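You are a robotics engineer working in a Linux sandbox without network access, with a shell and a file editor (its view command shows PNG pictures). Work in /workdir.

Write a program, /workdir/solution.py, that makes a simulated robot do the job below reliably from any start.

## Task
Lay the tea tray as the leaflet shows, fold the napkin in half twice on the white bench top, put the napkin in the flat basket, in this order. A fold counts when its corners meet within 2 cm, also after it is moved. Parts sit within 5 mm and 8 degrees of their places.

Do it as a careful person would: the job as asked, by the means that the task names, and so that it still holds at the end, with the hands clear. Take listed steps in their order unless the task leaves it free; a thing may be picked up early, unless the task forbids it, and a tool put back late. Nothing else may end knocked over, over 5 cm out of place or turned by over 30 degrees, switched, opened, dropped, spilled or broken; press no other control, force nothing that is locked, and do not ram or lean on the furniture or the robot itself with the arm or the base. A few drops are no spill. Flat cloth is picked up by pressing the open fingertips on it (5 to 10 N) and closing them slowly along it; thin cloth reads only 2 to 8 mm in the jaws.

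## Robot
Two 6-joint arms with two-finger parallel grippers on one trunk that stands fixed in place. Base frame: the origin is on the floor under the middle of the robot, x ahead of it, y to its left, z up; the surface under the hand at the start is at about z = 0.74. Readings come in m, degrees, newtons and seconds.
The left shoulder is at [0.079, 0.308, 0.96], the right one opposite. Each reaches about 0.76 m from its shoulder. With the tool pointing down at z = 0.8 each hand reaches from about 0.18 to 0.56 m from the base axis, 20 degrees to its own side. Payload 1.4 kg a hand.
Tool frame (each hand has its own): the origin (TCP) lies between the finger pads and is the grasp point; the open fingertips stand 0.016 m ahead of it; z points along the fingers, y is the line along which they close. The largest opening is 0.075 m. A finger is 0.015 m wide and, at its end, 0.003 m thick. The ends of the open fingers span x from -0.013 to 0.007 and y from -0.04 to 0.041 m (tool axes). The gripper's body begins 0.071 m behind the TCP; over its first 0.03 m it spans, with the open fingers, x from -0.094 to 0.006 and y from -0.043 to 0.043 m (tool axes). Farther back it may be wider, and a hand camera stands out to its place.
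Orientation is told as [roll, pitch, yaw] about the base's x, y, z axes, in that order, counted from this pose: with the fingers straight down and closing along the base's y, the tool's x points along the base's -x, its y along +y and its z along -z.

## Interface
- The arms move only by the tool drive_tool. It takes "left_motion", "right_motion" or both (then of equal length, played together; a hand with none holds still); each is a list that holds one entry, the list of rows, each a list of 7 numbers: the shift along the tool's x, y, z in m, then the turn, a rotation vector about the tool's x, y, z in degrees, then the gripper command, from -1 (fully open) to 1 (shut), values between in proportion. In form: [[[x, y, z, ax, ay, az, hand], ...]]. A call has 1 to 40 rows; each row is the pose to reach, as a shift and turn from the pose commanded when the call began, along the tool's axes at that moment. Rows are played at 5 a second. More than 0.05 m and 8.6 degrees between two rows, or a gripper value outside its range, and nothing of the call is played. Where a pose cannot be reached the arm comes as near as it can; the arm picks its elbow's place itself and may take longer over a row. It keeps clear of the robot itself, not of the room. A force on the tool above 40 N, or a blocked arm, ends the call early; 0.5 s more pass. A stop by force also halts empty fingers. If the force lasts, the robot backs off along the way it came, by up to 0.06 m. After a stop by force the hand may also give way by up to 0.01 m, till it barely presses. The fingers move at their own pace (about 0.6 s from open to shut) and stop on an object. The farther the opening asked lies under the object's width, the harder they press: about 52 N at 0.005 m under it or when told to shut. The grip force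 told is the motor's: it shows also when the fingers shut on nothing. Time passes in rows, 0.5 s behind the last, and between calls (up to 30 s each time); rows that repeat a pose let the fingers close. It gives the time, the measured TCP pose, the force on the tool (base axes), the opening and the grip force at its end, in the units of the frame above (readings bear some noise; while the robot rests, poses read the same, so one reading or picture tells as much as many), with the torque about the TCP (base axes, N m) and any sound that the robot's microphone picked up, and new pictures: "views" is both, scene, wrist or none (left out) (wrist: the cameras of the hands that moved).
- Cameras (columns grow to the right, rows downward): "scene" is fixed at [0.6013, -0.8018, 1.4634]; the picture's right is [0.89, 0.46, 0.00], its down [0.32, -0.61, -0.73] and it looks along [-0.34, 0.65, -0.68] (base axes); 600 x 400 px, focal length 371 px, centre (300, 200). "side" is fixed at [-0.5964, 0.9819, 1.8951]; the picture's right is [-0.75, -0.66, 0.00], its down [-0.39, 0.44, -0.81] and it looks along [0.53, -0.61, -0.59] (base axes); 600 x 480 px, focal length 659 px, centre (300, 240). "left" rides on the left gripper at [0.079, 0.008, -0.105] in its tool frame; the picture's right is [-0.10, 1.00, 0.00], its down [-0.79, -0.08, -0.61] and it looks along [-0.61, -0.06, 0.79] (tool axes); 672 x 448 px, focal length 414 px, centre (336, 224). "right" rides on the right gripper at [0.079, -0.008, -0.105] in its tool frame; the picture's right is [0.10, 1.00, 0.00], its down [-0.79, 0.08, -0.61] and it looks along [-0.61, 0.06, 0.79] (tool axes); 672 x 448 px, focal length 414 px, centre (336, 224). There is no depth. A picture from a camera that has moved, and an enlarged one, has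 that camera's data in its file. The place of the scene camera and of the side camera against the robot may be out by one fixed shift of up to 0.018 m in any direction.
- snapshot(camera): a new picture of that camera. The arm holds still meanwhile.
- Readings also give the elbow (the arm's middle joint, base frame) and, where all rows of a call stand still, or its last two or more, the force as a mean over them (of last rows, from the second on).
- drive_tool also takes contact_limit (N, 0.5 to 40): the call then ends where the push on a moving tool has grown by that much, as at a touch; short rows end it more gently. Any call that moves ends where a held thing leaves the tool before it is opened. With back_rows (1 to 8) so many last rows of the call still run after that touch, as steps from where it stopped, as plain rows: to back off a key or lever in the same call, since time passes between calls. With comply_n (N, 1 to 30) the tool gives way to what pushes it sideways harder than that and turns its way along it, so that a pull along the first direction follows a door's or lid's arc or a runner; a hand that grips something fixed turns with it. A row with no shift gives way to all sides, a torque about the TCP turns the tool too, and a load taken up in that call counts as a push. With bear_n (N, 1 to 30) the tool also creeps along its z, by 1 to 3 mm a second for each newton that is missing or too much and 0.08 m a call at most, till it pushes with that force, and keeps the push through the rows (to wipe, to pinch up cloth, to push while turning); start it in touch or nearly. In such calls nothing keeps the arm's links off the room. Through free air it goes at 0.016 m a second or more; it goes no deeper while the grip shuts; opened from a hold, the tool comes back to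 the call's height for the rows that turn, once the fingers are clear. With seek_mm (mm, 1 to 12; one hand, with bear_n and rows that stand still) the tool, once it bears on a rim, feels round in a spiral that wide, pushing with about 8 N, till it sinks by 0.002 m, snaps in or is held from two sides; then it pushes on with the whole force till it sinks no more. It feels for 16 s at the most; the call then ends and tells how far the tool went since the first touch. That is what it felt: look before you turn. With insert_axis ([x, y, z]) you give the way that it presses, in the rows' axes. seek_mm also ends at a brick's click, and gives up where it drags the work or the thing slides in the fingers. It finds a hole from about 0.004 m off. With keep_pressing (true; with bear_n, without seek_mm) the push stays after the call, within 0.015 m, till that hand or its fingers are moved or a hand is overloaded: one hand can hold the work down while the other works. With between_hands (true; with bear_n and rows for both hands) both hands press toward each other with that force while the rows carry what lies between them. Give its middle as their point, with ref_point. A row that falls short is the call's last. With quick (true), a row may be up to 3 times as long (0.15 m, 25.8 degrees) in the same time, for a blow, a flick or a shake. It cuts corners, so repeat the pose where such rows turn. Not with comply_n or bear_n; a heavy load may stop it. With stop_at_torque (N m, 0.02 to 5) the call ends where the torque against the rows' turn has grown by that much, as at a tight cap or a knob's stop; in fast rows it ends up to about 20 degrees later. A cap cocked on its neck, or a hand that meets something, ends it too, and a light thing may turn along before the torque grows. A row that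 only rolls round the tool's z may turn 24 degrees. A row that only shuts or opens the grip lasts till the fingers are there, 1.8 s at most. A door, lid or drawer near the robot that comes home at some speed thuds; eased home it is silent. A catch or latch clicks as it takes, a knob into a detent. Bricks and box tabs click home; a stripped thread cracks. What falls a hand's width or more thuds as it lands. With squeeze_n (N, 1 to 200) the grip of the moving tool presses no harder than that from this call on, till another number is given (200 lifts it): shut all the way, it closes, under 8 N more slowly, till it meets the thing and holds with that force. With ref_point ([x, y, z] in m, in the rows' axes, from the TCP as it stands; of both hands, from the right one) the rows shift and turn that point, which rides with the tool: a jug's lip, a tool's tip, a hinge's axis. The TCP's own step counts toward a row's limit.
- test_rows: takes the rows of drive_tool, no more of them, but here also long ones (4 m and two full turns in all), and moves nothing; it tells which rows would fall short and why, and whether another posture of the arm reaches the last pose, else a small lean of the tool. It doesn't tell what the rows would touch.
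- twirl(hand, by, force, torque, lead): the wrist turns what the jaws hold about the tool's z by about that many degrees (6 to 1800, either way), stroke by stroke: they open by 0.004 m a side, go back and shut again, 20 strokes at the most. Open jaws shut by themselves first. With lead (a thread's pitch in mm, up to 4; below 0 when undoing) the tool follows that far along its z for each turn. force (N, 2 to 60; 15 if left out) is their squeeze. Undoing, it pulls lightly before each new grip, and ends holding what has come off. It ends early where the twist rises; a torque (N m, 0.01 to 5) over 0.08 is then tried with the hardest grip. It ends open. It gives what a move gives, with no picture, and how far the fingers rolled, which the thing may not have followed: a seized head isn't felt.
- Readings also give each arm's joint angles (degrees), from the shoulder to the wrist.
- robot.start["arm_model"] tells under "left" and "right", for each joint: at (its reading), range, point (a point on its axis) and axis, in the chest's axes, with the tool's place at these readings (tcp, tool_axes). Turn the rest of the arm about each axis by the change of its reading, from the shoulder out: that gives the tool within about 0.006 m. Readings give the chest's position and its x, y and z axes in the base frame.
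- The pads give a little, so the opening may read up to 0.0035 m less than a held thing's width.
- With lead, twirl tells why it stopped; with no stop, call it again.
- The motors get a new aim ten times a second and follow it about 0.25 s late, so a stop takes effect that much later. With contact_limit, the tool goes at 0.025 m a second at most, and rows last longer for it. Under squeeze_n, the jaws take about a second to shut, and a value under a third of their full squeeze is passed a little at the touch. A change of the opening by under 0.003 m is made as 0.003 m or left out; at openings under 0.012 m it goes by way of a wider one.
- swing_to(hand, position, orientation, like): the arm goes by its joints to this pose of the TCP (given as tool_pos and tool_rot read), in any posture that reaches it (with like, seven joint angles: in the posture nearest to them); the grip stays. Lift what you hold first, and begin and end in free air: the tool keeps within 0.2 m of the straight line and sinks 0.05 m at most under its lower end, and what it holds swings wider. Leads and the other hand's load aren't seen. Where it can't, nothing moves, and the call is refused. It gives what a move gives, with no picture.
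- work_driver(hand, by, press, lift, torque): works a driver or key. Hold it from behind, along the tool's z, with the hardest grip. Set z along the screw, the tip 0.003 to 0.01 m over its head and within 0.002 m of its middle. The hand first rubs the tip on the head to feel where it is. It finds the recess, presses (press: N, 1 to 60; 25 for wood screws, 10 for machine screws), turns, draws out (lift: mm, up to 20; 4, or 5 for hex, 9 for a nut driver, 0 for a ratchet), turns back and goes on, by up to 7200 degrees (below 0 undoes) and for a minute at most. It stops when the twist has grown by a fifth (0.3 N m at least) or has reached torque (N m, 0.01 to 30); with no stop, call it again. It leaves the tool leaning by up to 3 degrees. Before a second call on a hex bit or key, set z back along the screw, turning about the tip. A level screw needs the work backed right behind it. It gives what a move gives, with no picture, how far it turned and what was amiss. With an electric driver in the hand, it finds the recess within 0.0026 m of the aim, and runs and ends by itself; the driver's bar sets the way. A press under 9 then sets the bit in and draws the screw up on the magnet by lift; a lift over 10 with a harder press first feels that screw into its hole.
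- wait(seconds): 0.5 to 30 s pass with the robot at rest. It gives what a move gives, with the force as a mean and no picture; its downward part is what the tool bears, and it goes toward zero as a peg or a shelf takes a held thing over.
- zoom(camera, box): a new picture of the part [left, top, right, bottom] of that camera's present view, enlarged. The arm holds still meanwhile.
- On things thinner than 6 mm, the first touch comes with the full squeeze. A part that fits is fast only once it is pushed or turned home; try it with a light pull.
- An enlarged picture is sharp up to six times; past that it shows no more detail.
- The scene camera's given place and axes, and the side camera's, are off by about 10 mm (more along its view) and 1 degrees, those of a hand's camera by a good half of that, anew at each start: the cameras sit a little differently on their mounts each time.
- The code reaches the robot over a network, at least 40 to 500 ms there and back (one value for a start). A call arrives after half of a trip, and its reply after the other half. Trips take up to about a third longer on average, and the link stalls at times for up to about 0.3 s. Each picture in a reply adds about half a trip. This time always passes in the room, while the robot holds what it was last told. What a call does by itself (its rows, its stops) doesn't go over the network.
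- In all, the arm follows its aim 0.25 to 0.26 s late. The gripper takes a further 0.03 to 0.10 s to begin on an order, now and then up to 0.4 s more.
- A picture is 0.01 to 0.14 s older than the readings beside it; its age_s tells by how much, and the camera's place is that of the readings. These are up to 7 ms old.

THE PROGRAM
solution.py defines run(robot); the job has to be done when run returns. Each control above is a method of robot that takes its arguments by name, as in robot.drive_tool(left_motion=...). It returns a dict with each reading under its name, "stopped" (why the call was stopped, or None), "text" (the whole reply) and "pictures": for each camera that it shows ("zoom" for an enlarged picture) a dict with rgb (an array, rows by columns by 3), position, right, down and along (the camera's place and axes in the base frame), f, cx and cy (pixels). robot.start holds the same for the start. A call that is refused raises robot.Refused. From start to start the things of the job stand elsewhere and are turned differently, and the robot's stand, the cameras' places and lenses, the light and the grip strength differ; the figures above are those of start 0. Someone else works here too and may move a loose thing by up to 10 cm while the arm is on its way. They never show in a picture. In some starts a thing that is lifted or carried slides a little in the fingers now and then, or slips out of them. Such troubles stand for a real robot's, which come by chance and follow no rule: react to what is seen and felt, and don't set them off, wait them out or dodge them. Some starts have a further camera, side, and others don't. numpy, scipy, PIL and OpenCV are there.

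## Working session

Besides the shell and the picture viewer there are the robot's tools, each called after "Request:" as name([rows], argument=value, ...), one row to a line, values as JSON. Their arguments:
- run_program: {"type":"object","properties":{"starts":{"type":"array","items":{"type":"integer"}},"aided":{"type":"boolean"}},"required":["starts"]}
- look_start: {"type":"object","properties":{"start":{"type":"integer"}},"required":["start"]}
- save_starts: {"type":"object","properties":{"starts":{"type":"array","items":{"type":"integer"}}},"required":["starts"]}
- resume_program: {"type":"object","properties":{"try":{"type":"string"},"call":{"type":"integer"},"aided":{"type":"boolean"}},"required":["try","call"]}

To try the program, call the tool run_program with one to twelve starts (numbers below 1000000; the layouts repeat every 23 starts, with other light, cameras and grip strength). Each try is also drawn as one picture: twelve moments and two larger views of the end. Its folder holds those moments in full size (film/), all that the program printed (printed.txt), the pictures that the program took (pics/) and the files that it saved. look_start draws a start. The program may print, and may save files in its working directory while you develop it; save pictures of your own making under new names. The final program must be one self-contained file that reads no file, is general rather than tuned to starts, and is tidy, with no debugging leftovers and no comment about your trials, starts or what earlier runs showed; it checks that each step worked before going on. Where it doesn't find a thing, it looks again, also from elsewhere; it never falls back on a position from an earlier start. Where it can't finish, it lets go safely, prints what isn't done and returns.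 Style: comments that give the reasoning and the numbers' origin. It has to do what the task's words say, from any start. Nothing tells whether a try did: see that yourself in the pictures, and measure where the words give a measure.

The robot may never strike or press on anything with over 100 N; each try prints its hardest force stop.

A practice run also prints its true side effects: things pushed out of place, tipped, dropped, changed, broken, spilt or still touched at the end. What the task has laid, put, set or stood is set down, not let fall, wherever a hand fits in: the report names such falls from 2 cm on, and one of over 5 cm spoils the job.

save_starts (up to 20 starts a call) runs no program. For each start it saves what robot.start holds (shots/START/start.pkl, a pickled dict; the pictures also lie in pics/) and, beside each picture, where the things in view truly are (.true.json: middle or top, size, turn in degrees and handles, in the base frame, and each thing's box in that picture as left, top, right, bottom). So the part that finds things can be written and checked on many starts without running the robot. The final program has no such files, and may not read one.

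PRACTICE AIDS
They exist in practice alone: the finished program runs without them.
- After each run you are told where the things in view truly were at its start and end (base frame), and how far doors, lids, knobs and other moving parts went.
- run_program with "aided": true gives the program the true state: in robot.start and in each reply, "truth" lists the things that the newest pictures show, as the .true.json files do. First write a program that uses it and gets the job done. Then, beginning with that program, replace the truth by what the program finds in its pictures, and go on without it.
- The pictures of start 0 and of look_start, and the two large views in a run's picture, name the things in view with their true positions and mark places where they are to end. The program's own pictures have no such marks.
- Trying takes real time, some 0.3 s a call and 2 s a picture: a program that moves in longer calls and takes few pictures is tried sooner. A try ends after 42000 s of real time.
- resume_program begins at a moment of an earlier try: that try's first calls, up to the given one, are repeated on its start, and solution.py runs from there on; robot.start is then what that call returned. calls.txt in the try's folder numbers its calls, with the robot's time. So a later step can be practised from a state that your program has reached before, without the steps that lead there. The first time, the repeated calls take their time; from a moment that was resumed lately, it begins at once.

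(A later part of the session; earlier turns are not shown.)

```bash
cd /workdir && cat src/70_tray.py
```

```text
# ---------------------------------------------------------------- laying the tray

# Where a part belongs: on a ring of the tray, or at `offset` from the foot of its `host`, the teapot.
# `turned` parts must also face the way the tray does. It waits `hover` above that and is let go at `drop`.
Seat = namedtuple('Seat', 'ring turned host offset hover drop', defaults=(0, False, None, 0, 0.028, 0.0))
Hold = namedtuple('Hold', 'cost axes')
Hop = namedtuple('Hop', 'cost arm pick_axes spot put_axes')

YAWS = rad(np.arange(0, 360, 15))
TILTS = (0, 8, 16, 24, 32, 40, 46, 52, 58, 64)
# Seen at a slant, an error in height shows as one in place; so a part is seated by a steep hand.
STEEP_TILTS = TILTS[:4]
HOVER = 0.065
CARRY_STEP = 0.028
# How far a part may sit off in the fingers (ahead, sideways, up): the jaws centre it, but it can swing between them.
IN_HAND = np.array([0.004, 0.001, 0.004, 0.02, 0.06, 0.05])


def seat_pose(room, part, seat):
    """The part as it is to stand in the end."""
    place = seat.host.place + seat.offset if seat.host else room.tray.ring(seat.ring)
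    return Part(part.kind, place, room.tray.axes if seat.turned else about_z(part.yaw))


def grip_place(part, axes):
    return part.at(part.kind.grip.height * UP) - part.kind.grip.ahead * axes[:, 2]


def open_for(part, margin=0.012):
    return min(FULL_GAP, part.kind.grip.width + 2 * margin)


def holds(room, arm, part, pose, tilts, gap, near=(), rise=0.0):
    """The ways in which an arm can hold a part at a pose and `rise` above it, by tilt and yaw in the part's frame."""
    kept = room.parts
    room.parts = room.others(part) + [pose]
    clearance = room.gauge(arm, [pose, *near], alone=True)
    room.parts = kept
    found = {}
    for tilt, (index, yaw) in product(tilts, enumerate(YAWS)):
        axes = hand_axes(pose.yaw + yaw, rad(tilt))
        place = grip_place(pose, axes)
        there = arm.solve(place, axes)
        before = None if there is None else arm.solve(place - HOVER * axes[:, 2], axes, there)
        if before is None or rise and arm.solve(place + rise * UP, axes, there) is None:
            continue
        space = min(clearance(q, gap) for q in (there, (there + before) / 2, before))
        if space > 0.003:
            slack = min(np.minimum(q - arm.low, arm.high - q).min() for q in (there, before))
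            found[tilt, index] = Hold(tilt / 30 + 150 * max(0, 0.016 - space) + 8 * max(0, 0.25 - slack)
                                      + 2 * max(0, EASY_ELBOW - there[2]) + 0.15 * abs(there[5]), axes)
    return found


def best_hop(room, arm, part, picks, spot, tilts, turned, near=()):
    """The best way to take the part to a spot with one of these holds, or None."""
    puts = holds(room, arm, part, spot, sorted({tilt for tilt, _ in picks} & set(tilts)), open_for(part, 0.005), near, 0.05)
    hops = [Hop(pick.cost + put.cost + 0.1 * abs(turn_of(put.axes @ pick.axes.T)[2]), arm, pick.axes, spot, put.axes)
            for (tilt, yaw), pick in picks.items() for (put_tilt, put_yaw), put in puts.items()
            if tilt == put_tilt and (yaw == put_yaw or not turned)]
    return min(hops, key=lambda hop: hop.cost, default=None)


def free_spots(room, part, arm):
    """Places on the bench where a part can wait for the left hand, the handiest first."""
    spots = np.insert(grid_over([0.29, -0.16], [0.54, 0.6], 0.03).reshape(-1, 2), 2, BENCH, axis=1)
    space = np.min([np.linalg.norm((spots - other.place)[:, :2], axis=1) - other.kind.shape.radius
                    for other in room.others(part)]
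                   + [(abs(thing.local(spots)[:, :2]) - half).max(axis=1)
                      for thing, half in ((room.tray, TRAY_HALF), (room.basket, BASKET_HALF))], axis=0) - part.kind.shape.radius
    carry = np.linalg.norm(spots - part.place, axis=1)
    reach = np.array([[one.bearing(spot)[1] for one in (room.body.left, arm)] for spot in spots])
    cost = carry + 6 * np.maximum(reach - [0.42, 0.52], 0).sum(axis=1) + 10 * np.maximum(0.08 - space, 0)
    return [spots[i] for i in np.argsort(cost) if space[i] > 0.03 and carry[i] > 0.05]


def plan_hop(room, part, seat):
    """The next move of a part (None if there is none), and whether it ends in the seat or only on the way there."""
    if off_tray(room, part.place):
        part.place = at_height(part.place, BENCH)
    # At the low knob of the lid, a greater tilt than 46 degrees brings the hand's camera down to the bench.
    tilts = [tilt for tilt in TILTS if tilt <= 46 or part.kind is not LID]
    picks = {arm: holds(room, arm, part, part, tilts, open_for(part), hosts(room, seat)) for arm in room.body.arms}
    goal = seat_pose(room, part, seat)
    hops = [best_hop(room, arm, part, picks[arm], goal, STEEP_TILTS, seat.turned, hosts(room, seat)) for arm in picks]
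    hops = [hop for hop in hops if hop]
    if hops and min(hop.cost for hop in hops) < 4.5:
        return min(hops, key=lambda hop: hop.cost), True
    for arm in sorted(picks, key=lambda arm: min((hold.cost for hold in picks[arm].values()), default=np.inf)):
        for place in free_spots(room, part, arm)[:24:4] if picks[arm] else ():
            hop = best_hop(room, arm, part, picks[arm], Part(part.kind, place, about_z(part.yaw)), TILTS, False)
            if hop:
                return hop, False
    return (hops[0], True) if hops else (None, False)


def hosts(room, seat):
    """The parts that something in this seat rests on."""
    return [part for part in room.parts if seat.host and part.kind in (TEAPOT, STRAINER)
            and apart(part.place, seat.host.place) < 0.01]


def glide(room, arm, place, axes, step=0.015, **options):
    """Move the hand in a straight line."""
    track = straight(arm, arm.goal, place, axes)
    if track is None:
        raise Trouble(f'the {arm.side} arm does not reach that far')
    room.follow(arm, track, step, **options)


def set_jaws(room, arm, gap, **options):
    room.body.play({arm: [arm.goal] * 2}, {arm: gap}, **options)


def as_seen(room, part):
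    """What shows of a part, and the parts that may hide it: on the teapot just its top, which nothing hides."""
    if part.place[2] < TRAY_FLOOR + 0.015:
        return part, room.others(part)
    return Part(FLANGE if part.kind is STRAINER else part.kind, part.place, part.axes), []


def look_at(room, view, part, shift, height):
    """Correct a standing part's place by a fresh picture; False if it is not about there."""
    shown, others = as_seen(room, part)
    seen = shown.fitted(view, standing(part.kind, shift, height), others, reach=shift)
    if seen.score < 0.7:
        found = search_parts(part.kind, view, part.place - 0.045, part.place + 0.045, part.place[2], others)
        seen = max(found + [seen], key=lambda one: one.score)
    trace('look', part.kind.name, round(seen.score, 2), ((seen.place - part.place) * 1e3).round(1))
    # Seen from low down, the lid's dome mirrors the bench, and half of its outline is lost.
    if seen.score < (0.3 if part.kind is LID else 0.5):
        return False
    if part.kind is TIN:
        seen.axes = part.axes
        room.label_known &= apart(seen.place, part.place) < 0.012
        room.note_label(seen, view, others)
    part.become(seen)
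    return True


def find_again(room, part):
    """Look for a part: where it should be, then round that place, then all over the bench and the tray."""
    room.unknown = 0.08
    try:
        near = looks_at(room, part.middle, (0, 45, -45), 5, 0.3)
        views = list(islice(near, 1))
        if views and look_at(room, views[0], part, 0.012, 0.004):
            return
        room.label_known &= part.kind is not TIN
        levels = (*WORK_AREA, BENCH), (room.tray.place - 0.16, room.tray.place + 0.16, TRAY_FLOOR)
        for looks in (None, OVERVIEW[:4], OVERVIEW[4:]):
            views += looks_everywhere(room, looks) if looks else near
            found = [one for level in levels for one in agreed_parts(part.kind, views, *level, room.others(part))]
            if found and max(one.score for one in found) > 0.55:
                part.become(max(found, key=lambda one: one.score))
                return
    finally:
        room.unknown = 0.0
    raise Trouble(f'the {part.kind.name} is not to be seen')


def find_label(room, tin):
    """Look at the tin from its sides till an edge of the label is seen."""
    if not room.label_known:
        for view in looks_at(room, tin.middle, (60, -60, 0, 100, -100), 20, 0.24):
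            seek_label(room, tin, view)
            if room.label_known:
                break


def pick_up(room, part, hop):
    """Take a part and lift it a little; False if it turns out to stand elsewhere."""
    arm, axes, gap, planned = hop.arm, hop.pick_axes, open_for(part), part.place
    room.park(room.body.other(arm))
    hover = arm.solve(grip_place(part, axes) - HOVER * axes[:, 2], axes)
    if hover is None or not room.go(arm, hover, gap, [part]):
        raise Trouble(f'no clear way to the {part.kind.name}')
    if not look_at(room, room.body.look(arm), part, 0.012, 0.004):
        raise Trouble(f'the {part.kind.name} is not where it was')
    if apart(part.place, planned) > 0.025:
        return False
    glide(room, arm, grip_place(part, axes) - 0.035 * axes[:, 2], axes)
    room.body.settle([arm], 0.0015, 2)
    planned = part.place
    if not look_at(room, room.body.look(arm), part, 0.006, 0.003) or apart(part.place, planned) > 0.01:
        raise Trouble(f'the {part.kind.name} is not where it was')
    glide(room, arm, grip_place(part, axes), axes, 0.006)
    room.body.settle([arm], 0.001, 3)
    set_jaws(room, arm, 0.0, squeeze_n=part.kind.grip.squeeze)
    place, axes = arm.pose()
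    trace('grip', part.kind.name, arm.gap, ((place - grip_place(part, axes)) * 1e3).round(1))
    # The jaws have drawn the part to their middle.
    part.place = part.place + axes[:, 1] * (axes[:, 1] @ (place - grip_place(part, axes)))
    arm.load, arm.held = part, ((part.place - place) @ axes, axes.T @ part.axes)
    arm.way_back = hop._replace(spot=copy(part), put_axes=hop.pick_axes)
    check_grip(arm)
    room.follow(arm, lifted(arm, arm.goal, place[2] + Seat().hover), 0.012)
    return True


def check_grip(arm):
    """The pads give by up to 3.5 mm, so the opening reads that much under the width."""
    if not -0.007 < arm.gap - arm.load.kind.grip.width < 0.003:
        raise Trouble(f'the {arm.load.kind.name} is not in the fingers')


def carried(arm, q=None):
    place, axes = arm.pose(q)
    return Part(arm.load.kind, place + axes @ arm.held[0], axes @ arm.held[1])


def look_at_load(room, arm):
    """Measure how the part sits in the fingers, as it may have slid; gives the picture."""
    check_grip(arm)
    view, expected = room.body.look(arm), carried(arm)
    leeway = IN_HAND * [1, 1, 1, 1, 1, 1 if expected.kind is TEAPOT else 0.02]
    frame = about_z(heading(arm.pose()[1][:, 1]) - np.pi / 2)
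    seen = expected.fitted(view, leeway, reach=0.004, frame=frame)
    if seen.score < 0.8:
        seen = max(seen, expected.fitted(view, 3 * leeway, reach=0.012, frame=frame), key=lambda one: one.score)
    trace('load', round(seen.score, 2), ((seen.place - expected.place) * 1e3).round(1),
          np.degrees(turn_of(seen.axes @ expected.axes.T)).round(1))
    if seen.score > 0.45:
        if seen.kind is TIN:
            room.note_label(seen, view)
        place, axes = arm.pose(view.q)
        arm.held = (seen.place - place) @ axes, axes.T @ seen.axes
    arm.load.become(carried(arm))
    return view


def hand_for(arm, place, axes, yaw=None):
    """The tool pose, near these axes, that has the held part upright at a place (and facing `yaw`)."""
    lean = cross(axes @ arm.held[1][:, 2], UP)
    axes = turn(lean) @ axes
    if yaw is not None:
        axes = about_z(wrapped(yaw - heading(axes @ arm.held[1][:, 0]))) @ axes
    return place - axes @ arm.held[0], axes


def seat_in(room, view, part, seat):
    """Where this picture shows the seat, which takes the arm's remaining error out; None if it does not tell."""
    if seat.host:
        covers = [Part(FLANGE, other.place) for other in hosts(room, seat) if other.kind is STRAINER and other is not part]
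        seen = seat.host.fitted(view, standing(TEAPOT, 0.005, 0.0015), [part, *covers], reach=0.005)
        trace('host', round(seen.score, 2), ((seen.place - seat.host.place) * 1e3).round(1))
        return seen.place + seat.offset if seen.score > 0.3 else None
    for shown in (view.without(room.parts, 1), view):
        with suppress(Trouble):
            seen = room.tray.sight(shown, np.array([0.005, 0.005, 0.0015, 0.005, 0.005, 0.008])).seen
            place = view.place + view.axes @ seen.axes.T @ (room.tray.local(room.tray.ring(seat.ring)) - seen.place)
            trace('ring', ((place - room.tray.ring(seat.ring)) * 1e3).round(1), '' if shown is not view else 'bare')
            return place
    trace('ring unseen')
    return None


def put_down(room, part, hop, seat, must_see=False):
    """Carry the held part low over the bench to a spot, or to its seat, and set it down there."""
    arm, place, axes = hop.arm, hop.spot.place, hop.put_axes
    yaw = hop.spot.yaw if seat and seat.turned else None
    hover, drop = (seat.hover, seat.drop) if seat else (Seat().hover, 0.0)
    look_at_load(room, arm)
    goal = arm.solve(*hand_for(arm, place + hover * UP, axes, yaw))
    track = None if goal is None else room.route(arm, goal, arm.gap)
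    if not track:
        raise Trouble(f'no clear way for the {part.kind.name}')
    room.follow(arm, track, CARRY_STEP)
    # Over a seat the hand looks, comes nearer, and looks again.
    for height in (hover - 0.007 if seat.host else 0.010,) * 2 if seat else (0.010,):
        view = look_at_load(room, arm)
        seen = seat and seat_in(room, view, part, seat)
        place = place if seen is None else seen
        glide(room, arm, *hand_for(arm, place + height * UP, axes, yaw))
        room.body.settle([arm], 0.0008, 3)
    if must_see and place is hop.spot.place:
        raise Trouble(f'the place of the {part.kind.name} is not to be seen')
    trace('before', ((carried(arm).place - place) * 1e3).round(1))
    # The joints' friction leads the hand astray on the way down, so it is set right once more just short of the end.
    glide(room, arm, *hand_for(arm, place + (drop + 0.004) * UP, axes, yaw), 0.005)
    room.body.settle([arm], 0.0008, 2)
    glide(room, arm, *hand_for(arm, place + drop * UP, axes, yaw), 0.004)
    trace('down', ((carried(arm).place - place) * 1e3).round(1), arm.force)
    release(room, arm, hop.spot.place[2])


def release(room, arm, level):
    """Open the fingers a little and draw them off the part, which then stands on that level."""
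    part, (place, axes) = arm.load, arm.pose(arm.goal)
    part.become(Part(part.kind, at_height(carried(arm).place, level), about_z(carried(arm).yaw)))
    set_jaws(room, arm, open_for(part, 0.005))
    arm.load = None
    glide(room, arm, place - HOVER * axes[:, 2], axes)


def sits_right(room, part, seat, views, share):
    """Whether the first of these pictures that shows part and seat has it within a share of the task's tolerance."""
    for view in views:
        goal = seat_in(room, view, part, seat)
        if goal is not None:
            break
    else:
        raise Trouble(f'the place of the {part.kind.name} is not to be seen')
    shown, others = as_seen(room, part)
    lean = 0.04 if seat.host else 1e-3
    seen = Part(shown.kind, goal, part.axes).fitted(
        view, np.array([0.005, 0.005, 0.001, lean, lean, 0.1 if part.kind is TEAPOT else 1e-3]), others, reach=0.005)
    if seen.score < 0.4:
        trace('CHECK', part.kind.name, round(seen.score, 2))
        raise Trouble(f'the {part.kind.name} is not in its place')
    part.become(Part(part.kind, seat_pose(room, part, seat).place + seen.place - goal, about_z(seen.yaw)))
    if part.kind is TIN:
        room.label_known = False
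        seek_label(room, part, view)
        find_label(room, part)
    off, lean = apart(seen.place, goal), np.degrees(np.arccos(min(1.0, seen.axes[2, 2])))
    askew = abs(np.degrees(wrapped(part.yaw - room.tray.yaw))) * seat.turned
    trace('CHECK', part.kind.name, round(seen.score, 2), ((seen.place - goal) * 1e3).round(1), round(lean, 1), round(askew, 1))
    # The task allows 5 mm and 8 degrees. The teapot's neck centres what lies level in it.
    return max(off / 0.005, lean / 8, askew / 8) < (0.9 if seat.host else share)


def put_back(room, arm):
    """Return a held part to where it was taken from or, failing that, set it down where it is."""
    try:
        put_down(room, arm.load, arm.way_back, None)
    except Trouble:
        if arm.load:
            foot, (place, axes) = carried(arm).place, arm.pose()
            level = TRAY_FLOOR if (abs(room.tray.local(foot)[:2]) < TRAY_HALF).all() else BENCH
            with suppress(Trouble):
                if arm.gap > 0.5 * arm.load.kind.grip.width:
                    glide(room, arm, place - (foot[2] - level) * UP, axes, 0.005, contact_limit=18)
            release(room, arm, level)


def back_off(room):
    """After trouble: set down what is still held, and draw both hands up."""
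    for arm in room.body.arms:
        room.body.renew_aim(arm)
        if arm.load:
            put_back(room, arm)
        room.follow(arm, lifted(arm, arm.goal, BENCH + 0.13), 0.02)


def draw_near(room, part):
    """Hook the shut fingers over the lid's knob and draw it toward the robot.

    With its camera to one side the hand can lean farther, and so reach farther, than it can for a grip.
    """
    arm = min(room.body.arms, key=lambda arm: arm.bearing(part.place)[1])
    way, clearance = arm.bearing(part.place)[0], room.gauge(arm, [part], alone=True, touching=True)
    # With the fingertips here, the lower finger's back rests on the knob's far edge, 10 mm from its end.
    hook = 0.017 * flat(way) + 0.025 * UP
    for lean, spin in product((58, 62, 66, 70), (90, -90)) if part.kind is LID else ():
        pinch = Pinch(arm, part.place + hook, way, rad(lean), 0.0, rad(spin))
        q = pinch.posture()
        if q is not None and q[2] > TIGHT_ELBOW and clearance(q, 0.0) > 0.002:
            break
    else:
        raise Trouble(f'no hand can get hold of the {part.kind.name}')
    room.park(room.body.other(arm))
    hover(room, pinch.backed(0.06), 0.04)
    room.body.settle([arm], 0.002, 2)
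    if not look_at(room, room.body.look(arm), part, 0.012, 0.004):
        raise Trouble('the lid is not where it was')
    pinch = pinch._replace(tips=part.place + hook)
    change_jaws(room, [pinch.backed(0.04).shifted(0.012 * UP)], 0.0)
    move(room, [raised([pinch], 0.012)], 0.008)
    room.body.settle([arm], 0.0015, 3)
    move(room, [[pinch]], 0.004)
    move(room, [[pinch]], rows=5, pushes={arm: np.linspace(0.5, 2.5, 5)})
    trace('hook', lean, (arm.tips() - pinch.tips) * 1e3, arm.force, np.degrees(arm.q[2]))
    move(room, [[pinch.shifted(-0.06 * flat(way))]], 0.005, pushes={arm: 2.5})
    trace('drawn', (arm.tips() - arm.pinch.tips) * 1e3, arm.force)
    move(room, [[arm.pinch]], rows=5, pushes={arm: np.linspace(2, 0, 5)})
    move(room, [raised([arm.pinch], 0.03)], 0.008)
    part.place = part.place - 0.055 * flat(way)


def bring(room, part, seat):
    """Move a part to its seat, hop by hop, till a picture shows it sitting right."""
    seatings, troubles, lost, views = 0, 0, False, []
    for _ in range(14):
        try:
            if lost:
                back_off(room)
                was_moved(room, room.tray)
                find_again(room, part)
            lost = False
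            if np.linalg.norm(part.place - seat_pose(room, part, seat).place) < 0.012:
                seatings += 1
                views = chain(views, looks_at(room, part.middle, (0, 50, -50), 0, 0.24))
                if sits_right(room, part, seat, views, min(0.55 + 0.12 * seatings, 0.9)):
                    return
            if part.kind is TIN:
                find_label(room, part)
            hop, final = plan_hop(room, part, seat)
            if not hop:
                draw_near(room, part)
                lost = True
                continue
            trace('HOP', part.kind.name, hop.arm.side, final, round(hop.cost, 1), hop.spot.place.round(3),
                  [(int(np.degrees(heading(a[:, 1]))) - 90, int(np.degrees(np.arccos(-a[2, 2])) + .5)) for a in (hop.pick_axes, hop.put_axes)])
            views = []
            if pick_up(room, part, hop):
                # A seat that does not show may have been moved; after trouble the tray has just been looked at.
                put_down(room, part, hop, seat if final else None, final and not troubles)
                views = [room.body.look(hop.arm)] if final else []
        except Trouble as trouble:
            print(f'Trying again: {trouble}.')
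            troubles, lost, views = troubles + 1, True, []
            if troubles > 5:
                break
    raise Trouble(f'the {part.kind.name} could not be put in its place')


def lay_tray(room):
    """The leaflet's steps: teapot, strainer, lid, tin, and the three cups."""
    teapot, tin, *cups, lid, strainer = room.parts
    bring(room, teapot, Seat(0, turned=True))
    # The flange (35 mm up) rests on the neck (66 mm); the fingertips reach 8 mm below it.
    bring(room, strainer, Seat(host=teapot, offset=0.031 * UP, hover=0.046, drop=0.009))
    # The lid's rim (6 mm up) rests on the flange's top (36.5 mm).
    bring(room, lid, Seat(host=teapot, offset=strainer.place - teapot.place + 0.0305 * UP, hover=0.02))
    bring(room, tin, Seat(1, turned=True))
    # From the left to the right, so that no cup has to be carried over another.
    cups.sort(key=lambda cup: -cup.place[1])
    for cup, ring in zip(cups, sorted((2, 3, 4), key=lambda ring: -room.tray.ring(ring)[1])):
        bring(room, cup, Seat(ring))
```

```bash
cd /workdir && cat src/80_napkin.py src/82_pinch.py src/90_run.py
```

```text
# ---------------------------------------------------------------- seeing the napkin

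NAPKIN = Kind('napkin', None, [((0.14, 0.8), (-0.1, 0.035))], None)
NAPKIN_SIDE = 0.304
CLOTH_GRID = grid_over([0.13, -0.62], [0.76, 0.42], 0.001)


class Sheet(namedtuple('Sheet', 'origin way')):
    """A frame on the bench, in millimetres and degrees: v runs toward the compass direction `way`, u to its right."""

    @property
    def u(self):
        return flat(self.way - np.pi / 2)

    @property
    def v(self):
        return flat(self.way)

    def at(self, u, v, z=0):
        return at_height(self.origin, BENCH) + (u * self.u + v * self.v + z * UP) / 1000

    def local(self, points):
        return (points - self.at(0, 0)) @ np.c_[self.u, self.v, UP] * 1000

    def moved(self, u, v):
        return Sheet(self.at(u, v), self.way)

    def pinch(self, arm, u, v, z, way, lean, tilt, spin):
        return Pinch(arm, self.at(u, v, z), self.way + rad(way), *rad([lean, tilt, spin]))


def off_tray(room, points):
    """The tray's wood is reddish too, so it must not count as cloth."""
    return (abs(room.tray.local(points)[..., :2]) > TRAY_HALF + 0.008).any(axis=-1)


class Cloth:
    """The napkin's outline as seen from above, pieced together from pictures; its edges lie about `level`."""

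    def __init__(self, room, views, level):
        red, shown = np.zeros((2, *CLOTH_GRID.shape[:2]))
        for view in (view.without(room.parts) for view in views):
            red += view.from_above(tint_of(view, NAPKIN), CLOTH_GRID, level)
            shown += view.from_above(view.clear, CLOTH_GRID, level)
        red = red / np.maximum(shown, 0.9) * off_tray(room, np.insert(CLOTH_GRID, 2, BENCH, axis=-1))
        # Closing by 15 mm takes out the white stripes.
        mask = cv2.morphologyEx((red > 0.5).astype(np.uint8), cv2.MORPH_CLOSE, np.ones((15, 15)))
        contour = max(cv2.findContours(mask, cv2.RETR_EXTERNAL, cv2.CHAIN_APPROX_NONE)[0], key=len, default=())
        if len(contour) < 120:
            raise Trouble('the napkin is not to be seen')
        columns, rows = contour[:, 0].T
        self.outline = np.insert(CLOTH_GRID[rows, columns], 2, BENCH, axis=1)
        self.sure = cv2.erode((shown > 0.9).astype(np.uint8), np.ones((15, 15)))[rows, columns] > 0
        (x, y), self.size, degrees = cv2.minAreaRect(self.outline[:, :2].astype(np.float32))
        self.middle, self.way, self.level = np.array([x, y, BENCH]), rad(degrees), level

    @property
    def folds(self):
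        """How many of its two sides are halved; None if a side is neither whole nor half, within 3 cm."""
        halved = [side < 0.75 * NAPKIN_SIDE for side in self.size]
        if all(abs(side - NAPKIN_SIDE / (1 + half)) < 0.03 for side, half in zip(self.size, halved)):
            return sum(halved)
        return None

    def farthest(self, direction):
        return self.outline[(self.outline @ direction).argmax()]

    def hem(self, point, outward):
        """Where the line through a point leaves the outline in this direction."""
        near = self.outline[abs((self.outline - point) @ cross(UP, outward)) < 0.007]
        if not len(near):
            raise Trouble('the napkin has an odd shape')
        reach = (near - point) @ outward
        return point + np.median(reach[reach > reach.max() - 0.008]) * outward

    def middle_of_side(self, outward):
        """The point of a side that lies halfway between the two hems that meet it."""
        along = cross(UP, outward)
        ends = [self.hem(self.farthest(outward + way) - 0.018 * outward, way) for way in (along, -along)]
        return self.hem((ends[0] + ends[1]) / 2, outward)

    def squared(self, way):
        """The frame in the outline's middle that runs along its sides and most nearly this way."""
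        return Sheet(self.middle, way + wrapped(4 * (self.way - way)) / 4)

    def near_left(self, way):
        """The frame in the near left corner that runs along the near side, a crease.

        The crease's rounded back shows about 5 mm inside of where a finger meets it.
        """
        rough = self.squared(way)
        quarter = np.ptp(rough.local(self.outline)[:, 0]) / 4
        a, b = (self.hem(rough.at(u, 0), -rough.v) for u in (-1.3 * quarter, 1.3 * quarter))
        sheet = Sheet(a, heading(b - a) + np.pi / 2)
        left = self.hem(sheet.at(0, 35), -sheet.u)
        return Sheet(self.hem(left + 0.02 * sheet.u, -sheet.v), sheet.way).moved(-25, -6)


def outline_near(room, spot, level):
    """Look at the napkin, which lay about this spot, till all of its outline has been seen, or nearly all; else None."""
    views, cloth = [], None
    for swing in (0, -35, 35, -60, 60, 15):
        views += islice(looks_at(room, spot, [swing], 0, 0.38), 1)
        with suppress(Trouble):
            cloth = Cloth(room, views, level)
            if cloth.sure.mean() > 0.97:
                break
            spot = cloth.outline[~cloth.sure].mean(axis=0)
    return cloth if cloth and cloth.sure.mean() > 0.8 else None


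def find_napkin(room, level):
    """Take the napkin's outline: where it should be, or else wherever looks over the whole bench show it."""
    way = room.napkin.way if room.napkin else 0.0
    room.cloth = room.napkin and outline_near(room, room.napkin.origin, level)
    for looks in (OVERVIEW[:4], OVERVIEW[4:]):
        with suppress(Trouble):
            room.cloth = room.cloth or outline_near(room, Cloth(room, looks_everywhere(room, looks), level).middle, level)
    if not room.cloth:
        raise Trouble('the napkin is not to be seen')
    room.napkin = room.cloth.squared(way)
    trace('CLOTH', np.round(room.cloth.size, 3), room.cloth.middle, round(np.degrees(room.napkin.way)), round(room.cloth.sure.mean(), 2))


def check_unmoved(room, arm):
    """What a hand's camera shows of the napkin's outline must still lie where it was taken."""
    now = Cloth(room, [room.body.look(arm)], room.cloth.level)
    near = now.outline[now.sure & (np.linalg.norm(now.outline - arm.tips(), axis=1) < 0.2)]
    trace('unmoved', len(near), np.percentile(cKDTree(room.cloth.outline).query(near)[0], [50, 70, 90]) * 1e3 if len(near) else '')
    if len(near) > 60 and np.percentile(cKDTree(room.cloth.outline).query(near)[0], 70) > 0.02:
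        raise Trouble('the napkin has been moved')


def flat_corner(room, view, near, outward):
    """The corner, pointing `outward`, of cloth that lies flat within 5 cm of a place, and whether it shows in full."""
    cloth = Cloth(room, [view], BENCH + 0.002)
    reach = np.where(np.linalg.norm(cloth.outline - near, axis=1) < 0.05, cloth.outline @ outward, -np.inf)
    if not np.isfinite(reach.max()):
        return near + 0.015 * outward, False
    return cloth.outline[reach.argmax()], cloth.sure[reach.argmax()]


def raised_corner(room, views, near, outward):
    """The corner, pointing `outward`, of cloth that stands in the air near a place, where two sight lines cross."""
    across_rays = []
    for view in views:
        pixels = grid_over([0.5, 0.5], view.size, 1).swapaxes(0, 1)
        red = tint_of(view, NAPKIN) * view.without(room.parts).clear * off_tray(room, view.on_level(pixels, TRAY_RIM))
        expected, beyond = view.pixels(np.array([near, near + 0.01 * outward]))
        pieces = cv2.connectedComponents(((red > 0.5) & (np.linalg.norm(pixels - expected, axis=2) < 90)).astype(np.uint8))[1]
        sizes = np.bincount(pieces.ravel())
        cloth = pixels[(pieces > 0) & (sizes[pieces] > 60)]
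        if not len(cloth):
            raise Trouble('the raised corner of the napkin is not to be seen')
        ray = unit(view.rays(cloth[(cloth @ (beyond - expected)).argmax()]))
        across_rays.append(np.eye(3) - np.outer(ray, ray))
    return np.linalg.solve(sum(across_rays), sum(plane @ view.place for plane, view in zip(across_rays, views)))


# ---------------------------------------------------------------- hands at the cloth

class Pinch(namedtuple('Pinch', 'arm tips way lean tilt spin')):
    """A hand at the cloth, known by the middle of its fingertips.

    From straight down the fingers lean toward the compass direction `way` and tilt to the left of it.
    With a spin of 90 degrees about themselves, either way round, they close along `way`.
    """

    @property
    def axes(self):
        return about_z(self.way) @ turn([0, -self.lean, 0]) @ turn([self.tilt, 0, 0]) @ FINGERS_DOWN @ about_z(self.spin)

    def shifted(self, by):
        return self._replace(tips=self.tips + by)

    def backed(self, by):
        return self.shifted(-by * self.axes[:, 2])

    def opened(self, gap):
        """Where the hand is once it has opened this far with its lower finger staying put."""
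        across_jaws = self.axes[:, 1]
        return self.shifted(gap / 2 * np.sign(across_jaws[2]) * across_jaws)

    def toward(self, other, share):
        return Pinch(self.arm, *(a + share * (b - a) for a, b in zip(self[1:], other[1:])))

    def posture(self, seed=None):
        return self.arm.solve(self.tips - FINGERTIP * self.axes[:, 2], self.axes, seed)

    def reached(self, seed):
        """The posture, with the fingers leaning outward by as much as a bent elbow demands."""
        level = flat(self.arm.bearing(self.tips)[0] - np.pi / 2)
        for lean in rad(np.arange(0, 25, 2)):
            axes = turn(lean * level) @ self.axes
            q = self.arm.solve(self.tips - FINGERTIP * axes[:, 2], axes, seed)
            if q is not None and q[2] > TIGHT_ELBOW:
                return q
        q = self.posture(seed)
        if q is None:
            raise Trouble(f'the {self.arm.side} arm does not reach that far')
        return q


# A pinch that the cloth calls for; the changes of its way, lean, tilt and spin (degrees) that the cloth
# puts up with; the opening; and a function that gives the other pinches that go with it.
Station = namedtuple('Station', 'pinch leeway gap company', defaults=(((), (), (), ()), 0.0, lambda pinch: []))
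Plan = namedtuple('Plan', 'cost stages')
NO_PLAN = Plan(np.inf, None)
TIGHT_ELBOW = rad(31)


def strain(value, easy, limit):
    """A cost that grows from 0, where a value is easy, to 3 at its limit, and has no end beyond that."""
    share = (value - easy) / (limit - easy)
    return np.inf if share > 1 else 3 * max(0.0, share) ** 2


class Planner:
    """Picks, within the stations' leeway, pinches that the arms reach with ease and that keep them clear."""

    def __init__(self, room):
        self.room = room
        self.gauges = {arm: room.gauge(arm, alone=True, touching=True) for arm in room.body.arms}

    def fit(self, station, change):
        """The station's pinch with a change, what it costs the arm, and the balls that fill the arm."""
        pinch = Pinch(*station.pinch[:2], *(np.array(station.pinch[2:]) + rad(change)))
        cost, balls = 0.0, []
        for one in [pinch] + station.company(pinch):
            q = one.posture()
            if q is None or q[2] < TIGHT_ELBOW:
                return pinch, np.inf, None
            play = np.minimum(q - one.arm.low, one.arm.high - q).min()
            cost = max(cost, strain(q[2], EASY_ELBOW + 0.1, TIGHT_ELBOW) + strain(play, rad(12), rad(1))
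                       + strain(self.gauges[one.arm](q, station.gap), 0.02, 0.002))
            balls.append(arm_balls(one.arm, q, station.gap))
        return pinch, cost, [np.concatenate(column) for column in zip(*balls)]

    def choose(self, stage, changes_before, limit):
        """The cheapest pinches for one stage: (cost, pinches, their changes). Ten degrees of change cost 1."""
        offers = [[((abs(change).sum() + abs(change - before).sum() / 2) / 10, change, cache(partial(self.fit, station, change)))
                   for change in np.array(list(product(*((0, *more) for more in station.leeway))))]
                  for station, before in zip(stage, changes_before)]
        best = limit, None, None
        for offer in sorted(product(*offers), key=lambda offer: sum(cost for cost, _, _ in offer)):
            costs, changes, fits = zip(*offer)
            if sum(costs) >= best[0]:
                break
            pinches, strains, balls = zip(*(fit() for fit in fits))
            cost = sum(costs) + sum(strains)
            if cost < best[0] and len(balls) == 2:
                (one, radii), (other, other_radii) = balls
                cost += strain((cdist(one, other) - radii[:, None] - other_radii).min(), 0.018, 0.004)
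            if cost < best[0]:
                best = cost, list(pinches), changes
        return best

    def arrange(self, stages, limit=np.inf):
        """A plan, cheaper than `limit`, for stages that each hold a station for one hand or for both."""
        total, chosen, changes = 0.0, [], {}
        for stage in stages:
            arms = [station.pinch.arm for station in stage]
            cost, pinches, new = self.choose(stage, [changes.get(arm, 0) for arm in arms], limit - total)
            if not pinches:
                return NO_PLAN
            total, chosen = total + cost, chosen + [pinches]
            changes.update(zip(arms, new))
        return Plan(total, chosen)


def move(room, stages, step=0.012, rows=None, **options):
    """Move the hands together through stages, each a pinch for every hand, by `step` a row or in so many rows a stage."""
    tracks = {pinch.arm: [pinch.arm.goal] for pinch in stages[0]}
    for before, after in zip([[arm.pinch for arm in tracks]] + stages, stages):
        count = rows or 1 + int(max(max(np.linalg.norm(b.tips - a.tips) / step, np.linalg.norm(turn_of(b.axes @ a.axes.T)) / rad(6))
                                    for a, b in zip(before, after)))
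        for (a, b), row in product(zip(before, after), range(count)):
            tracks[a.arm].append(a.toward(b, (row + 1) / count).reached(tracks[a.arm][-1]))
    if not room.body.play({arm: track[1:] for arm, track in tracks.items()}, cloth=True, **options):
        raise Trouble('a hand was stopped at the napkin')
    for pinch in stages[-1]:
        pinch.arm.pinch = pinch


def raised(pinches, by):
    return [pinch.shifted(by * UP) for pinch in pinches]


def hover(room, pinch, gap):
    """Take the open hand to a pinch by a clear way."""
    goal = pinch.posture()
    if goal is None or not room.go(pinch.arm, goal, gap):
        raise Trouble(f'no clear way for the {pinch.arm.side} hand to the napkin')
    pinch.arm.pinch = pinch


def feel_bench(arm, height):
    """The middle of the fingertips is known to be this far above the bench: take the arm's error in height out."""
    arm.shift = arm.shift - (arm.tips()[2] - BENCH - height) * UP


def change_jaws(room, pinches, gap):
    """Go to these pinches while the opening changes in step, by 8 mm a row."""
    count = 2 + int(abs(gap - pinches[0].arm.jaws) / 0.008)
    move(room, [pinches], rows=count, gaps={pinch.arm: np.linspace(pinch.arm.jaws, gap, count + 1)[1:] for pinch in pinches})


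def shut(room, pinches, pushes=None):
    """Shut the jaws slowly, which a low squeeze does, and then hard."""
    for _ in range(4):
        move(room, [pinches], rows=1, gaps={pinch.arm: 0.0 for pinch in pinches}, pushes=pushes, squeeze_n=30)
        trace('slow', *[round(pinch.arm.gap * 1e3, 1) for pinch in pinches])
        if all(pinch.arm.gap < 0.006 for pinch in pinches):
            break
    move(room, [pinches], rows=3, pushes=pushes, squeeze_n=200)


def check_cloth(pinches, least=0.0007):
    """The jaws read 1.1 mm on one ply and 1.6 to 2.2 mm on two."""
    for pinch in pinches:
        if pinch.arm.gap < least:
            raise Trouble(f'the {pinch.arm.side} hand has not got hold of the napkin')


def let_go(room, pinches, gap=0.016):
    """Open just enough, and draw the fingers out along themselves."""
    wide = [pinch.opened(gap) for pinch in pinches]
    change_jaws(room, wide, gap)
    move(room, [[pinch.backed(0.05) for pinch in wide]], 0.008)


def press(room, pinches, force):
    """Press the fingertips on the cloth, a millimetre thick, till the force reads right; gives the pushes for that."""
    pushes = {pinch.arm: 0.0 for pinch in pinches}
    for _ in range(4):
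        more = {arm: np.clip(push + force - arm.force[2], 0, 20) for arm, push in pushes.items()}
        for pinch in pinches:
            feel_bench(pinch.arm, 0.001)
            pinch.arm.goal, pinch.arm.pinch = pinch.posture(pinch.arm.goal), pinch
        move(room, [pinches], rows=5, pushes={arm: np.interp(range(1, 6), [0, 3], [pushes[arm], more[arm]]) for arm in more})
        pushes = more
        if all(abs(arm.force[2] - force) < 1.5 for arm in pushes):
            break
    for arm in pushes:
        feel_bench(arm, 0.001)
    return pushes


def pinch_up(room, pinches, gap):
    """Press open fingertips on flat cloth and close them along it, which raises a ridge between them."""
    for pinch in raised(pinches, 0.05):
        hover(room, pinch, gap)
    for pinch in pinches:
        check_unmoved(room, pinch.arm)
    move(room, [raised(pinches, 0.012)])
    room.body.settle([pinch.arm for pinch in pinches], 0.001, 3)
    move(room, [raised(pinches, -0.004)], 0.004)
    pushes = press(room, pinches, 11)
    shut(room, pinches, pushes)
    try:
        check_cloth(pinches)
    except Trouble:
        # Opening under pressure smooths a ridge out again.
        move(room, [pinches], rows=6, gaps={arm: np.linspace(0.01, gap, 6) for arm in pushes}, pushes=pushes)
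        raise
    finally:
        move(room, [pinches], rows=3, pushes={arm: np.linspace(push, 0, 4)[1:] for arm, push in pushes.items()})
    for pinch in pinches:
        feel_bench(pinch.arm, 0.001)


def astride(pinch, gap):
    """The open hand that shuts to this pinch with its lower fingertip keeping its height."""
    return pinch.shifted(gap / 2 * abs(pinch.axes[2, 1]) * UP)


def crease_company(gap, pinch):
    beside = astride(pinch, gap).shifted(-0.02 * flat(pinch.way))
    return [astride(pinch, gap), beside, beside.shifted(0.04 * UP)]


def take_crease(room, pinch, gap, run_up):
    """Grip a crease without pressing on it, which would shift the layers: the lower finger skims the bench.

    With `run_up` the hand advances as it shuts, so that the upper finger comes nearly straight down
    and does not drag the top layer of a crease that stands high.
    """
    over, beside, above = crease_company(gap, pinch)
    hover(room, above, gap)
    check_unmoved(room, pinch.arm)
    move(room, [raised([beside], 0.008)])
    room.body.settle([pinch.arm], 0.001, 3)
    move(room, [raised([beside], -0.007)] * 2, 0.004)
    feel_bench(pinch.arm, over.tips[2] - pinch.tips[2])
    way_in = [raised([beside], 0.005), raised([beside], 0.002)] if run_up else [*(raised([one], 0.022) for one in (beside, over)), [over]]
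    move(room, way_in, 0.008)
    room.body.settle([pinch.arm], 0.001, 3)
    change_jaws(room, [pinch], 0.012)
    shut(room, [pinch])
    check_cloth([pinch])


def deeper(pinch, attempt):
    """Each new attempt at a crease bites 3 mm deeper."""
    return pinch.shifted(0.003 * attempt * flat(pinch.way))


def set_cloth_down(room):
    """After trouble: lower the shut hands together till one is 35 mm over the bench, clear of any rim, and open them."""
    arms = [arm for arm in room.body.arms if arm.jaws == 0 and not arm.load]
    for arm in arms:
        room.body.renew_aim(arm)
    drop = min((arm.tips()[2] - BENCH - 0.035 for arm in arms), default=0.0)
    tracks = {arm: straight(arm, arm.goal, arm.pose(arm.goal)[0] - drop * UP, arm.pose(arm.goal)[1]) for arm in arms}
    if drop > 0 and all(tracks.values()):
        room.body.play(tracks, cloth=True, contact_limit=20)
    if arms:
        room.body.play({arm: [arm.goal] * 3 for arm in arms}, {arm: 0.03 for arm in arms})


# ---------------------------------------------------------------- the job

def work_napkin(room, step, folds, worked):
    """Do a step that starts from so many folds, again if need be, till the napkin's outline shows that it worked."""
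    for attempt in range(4):
        if room.cloth.folds != folds:
            raise Trouble('the napkin does not lie in the shape that this step needs')
        try:
            step(room, attempt)
        except Trouble as trouble:
            print(f'Trying again: {trouble}.')
            set_cloth_down(room)
            back_off(room)
        # Folded, the cloth's edges stand about 5 mm high.
        find_napkin(room, BENCH + 0.005)
        if worked(room.cloth):
            return
    raise Trouble('four attempts did not do it')


def fold_napkin(room):
    find_napkin(room, BENCH + 0.001)
    work_napkin(room, first_fold, 0, lambda cloth: cloth.folds == 1)
    work_napkin(room, second_fold, 1, lambda cloth: cloth.folds == 2)


def put_napkin_away(room):
    # An edge may lean on the basket's wall.
    work_napkin(room, stow, 2, lambda cloth: cloth.folds == 2 and abs(room.basket.local(cloth.outline)[:, :2]).max() < BASKET_HALF + 0.01)


def run(robot):
    room = Room(Body(robot))
    steps = [(survey, 'finding the things'), (lay_tray, 'laying the tea tray'), (fold_napkin, 'folding the napkin twice'),
             (put_napkin_away, 'putting the napkin in the basket')]
    try:
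        while steps:
            steps[0][0](room)
            del steps[0]
    except Exception as trouble:
        print(f'Giving up: {trouble}.')
    finally:
        print('Not done: ' + ', '.join(name for _, name in steps) + '.' if steps else 'All done.')
        for leave in (set_cloth_down, back_off, *(partial(Room.park, arm=arm) for arm in room.body.arms)):
            with suppress(Exception):
                leave(room)
```

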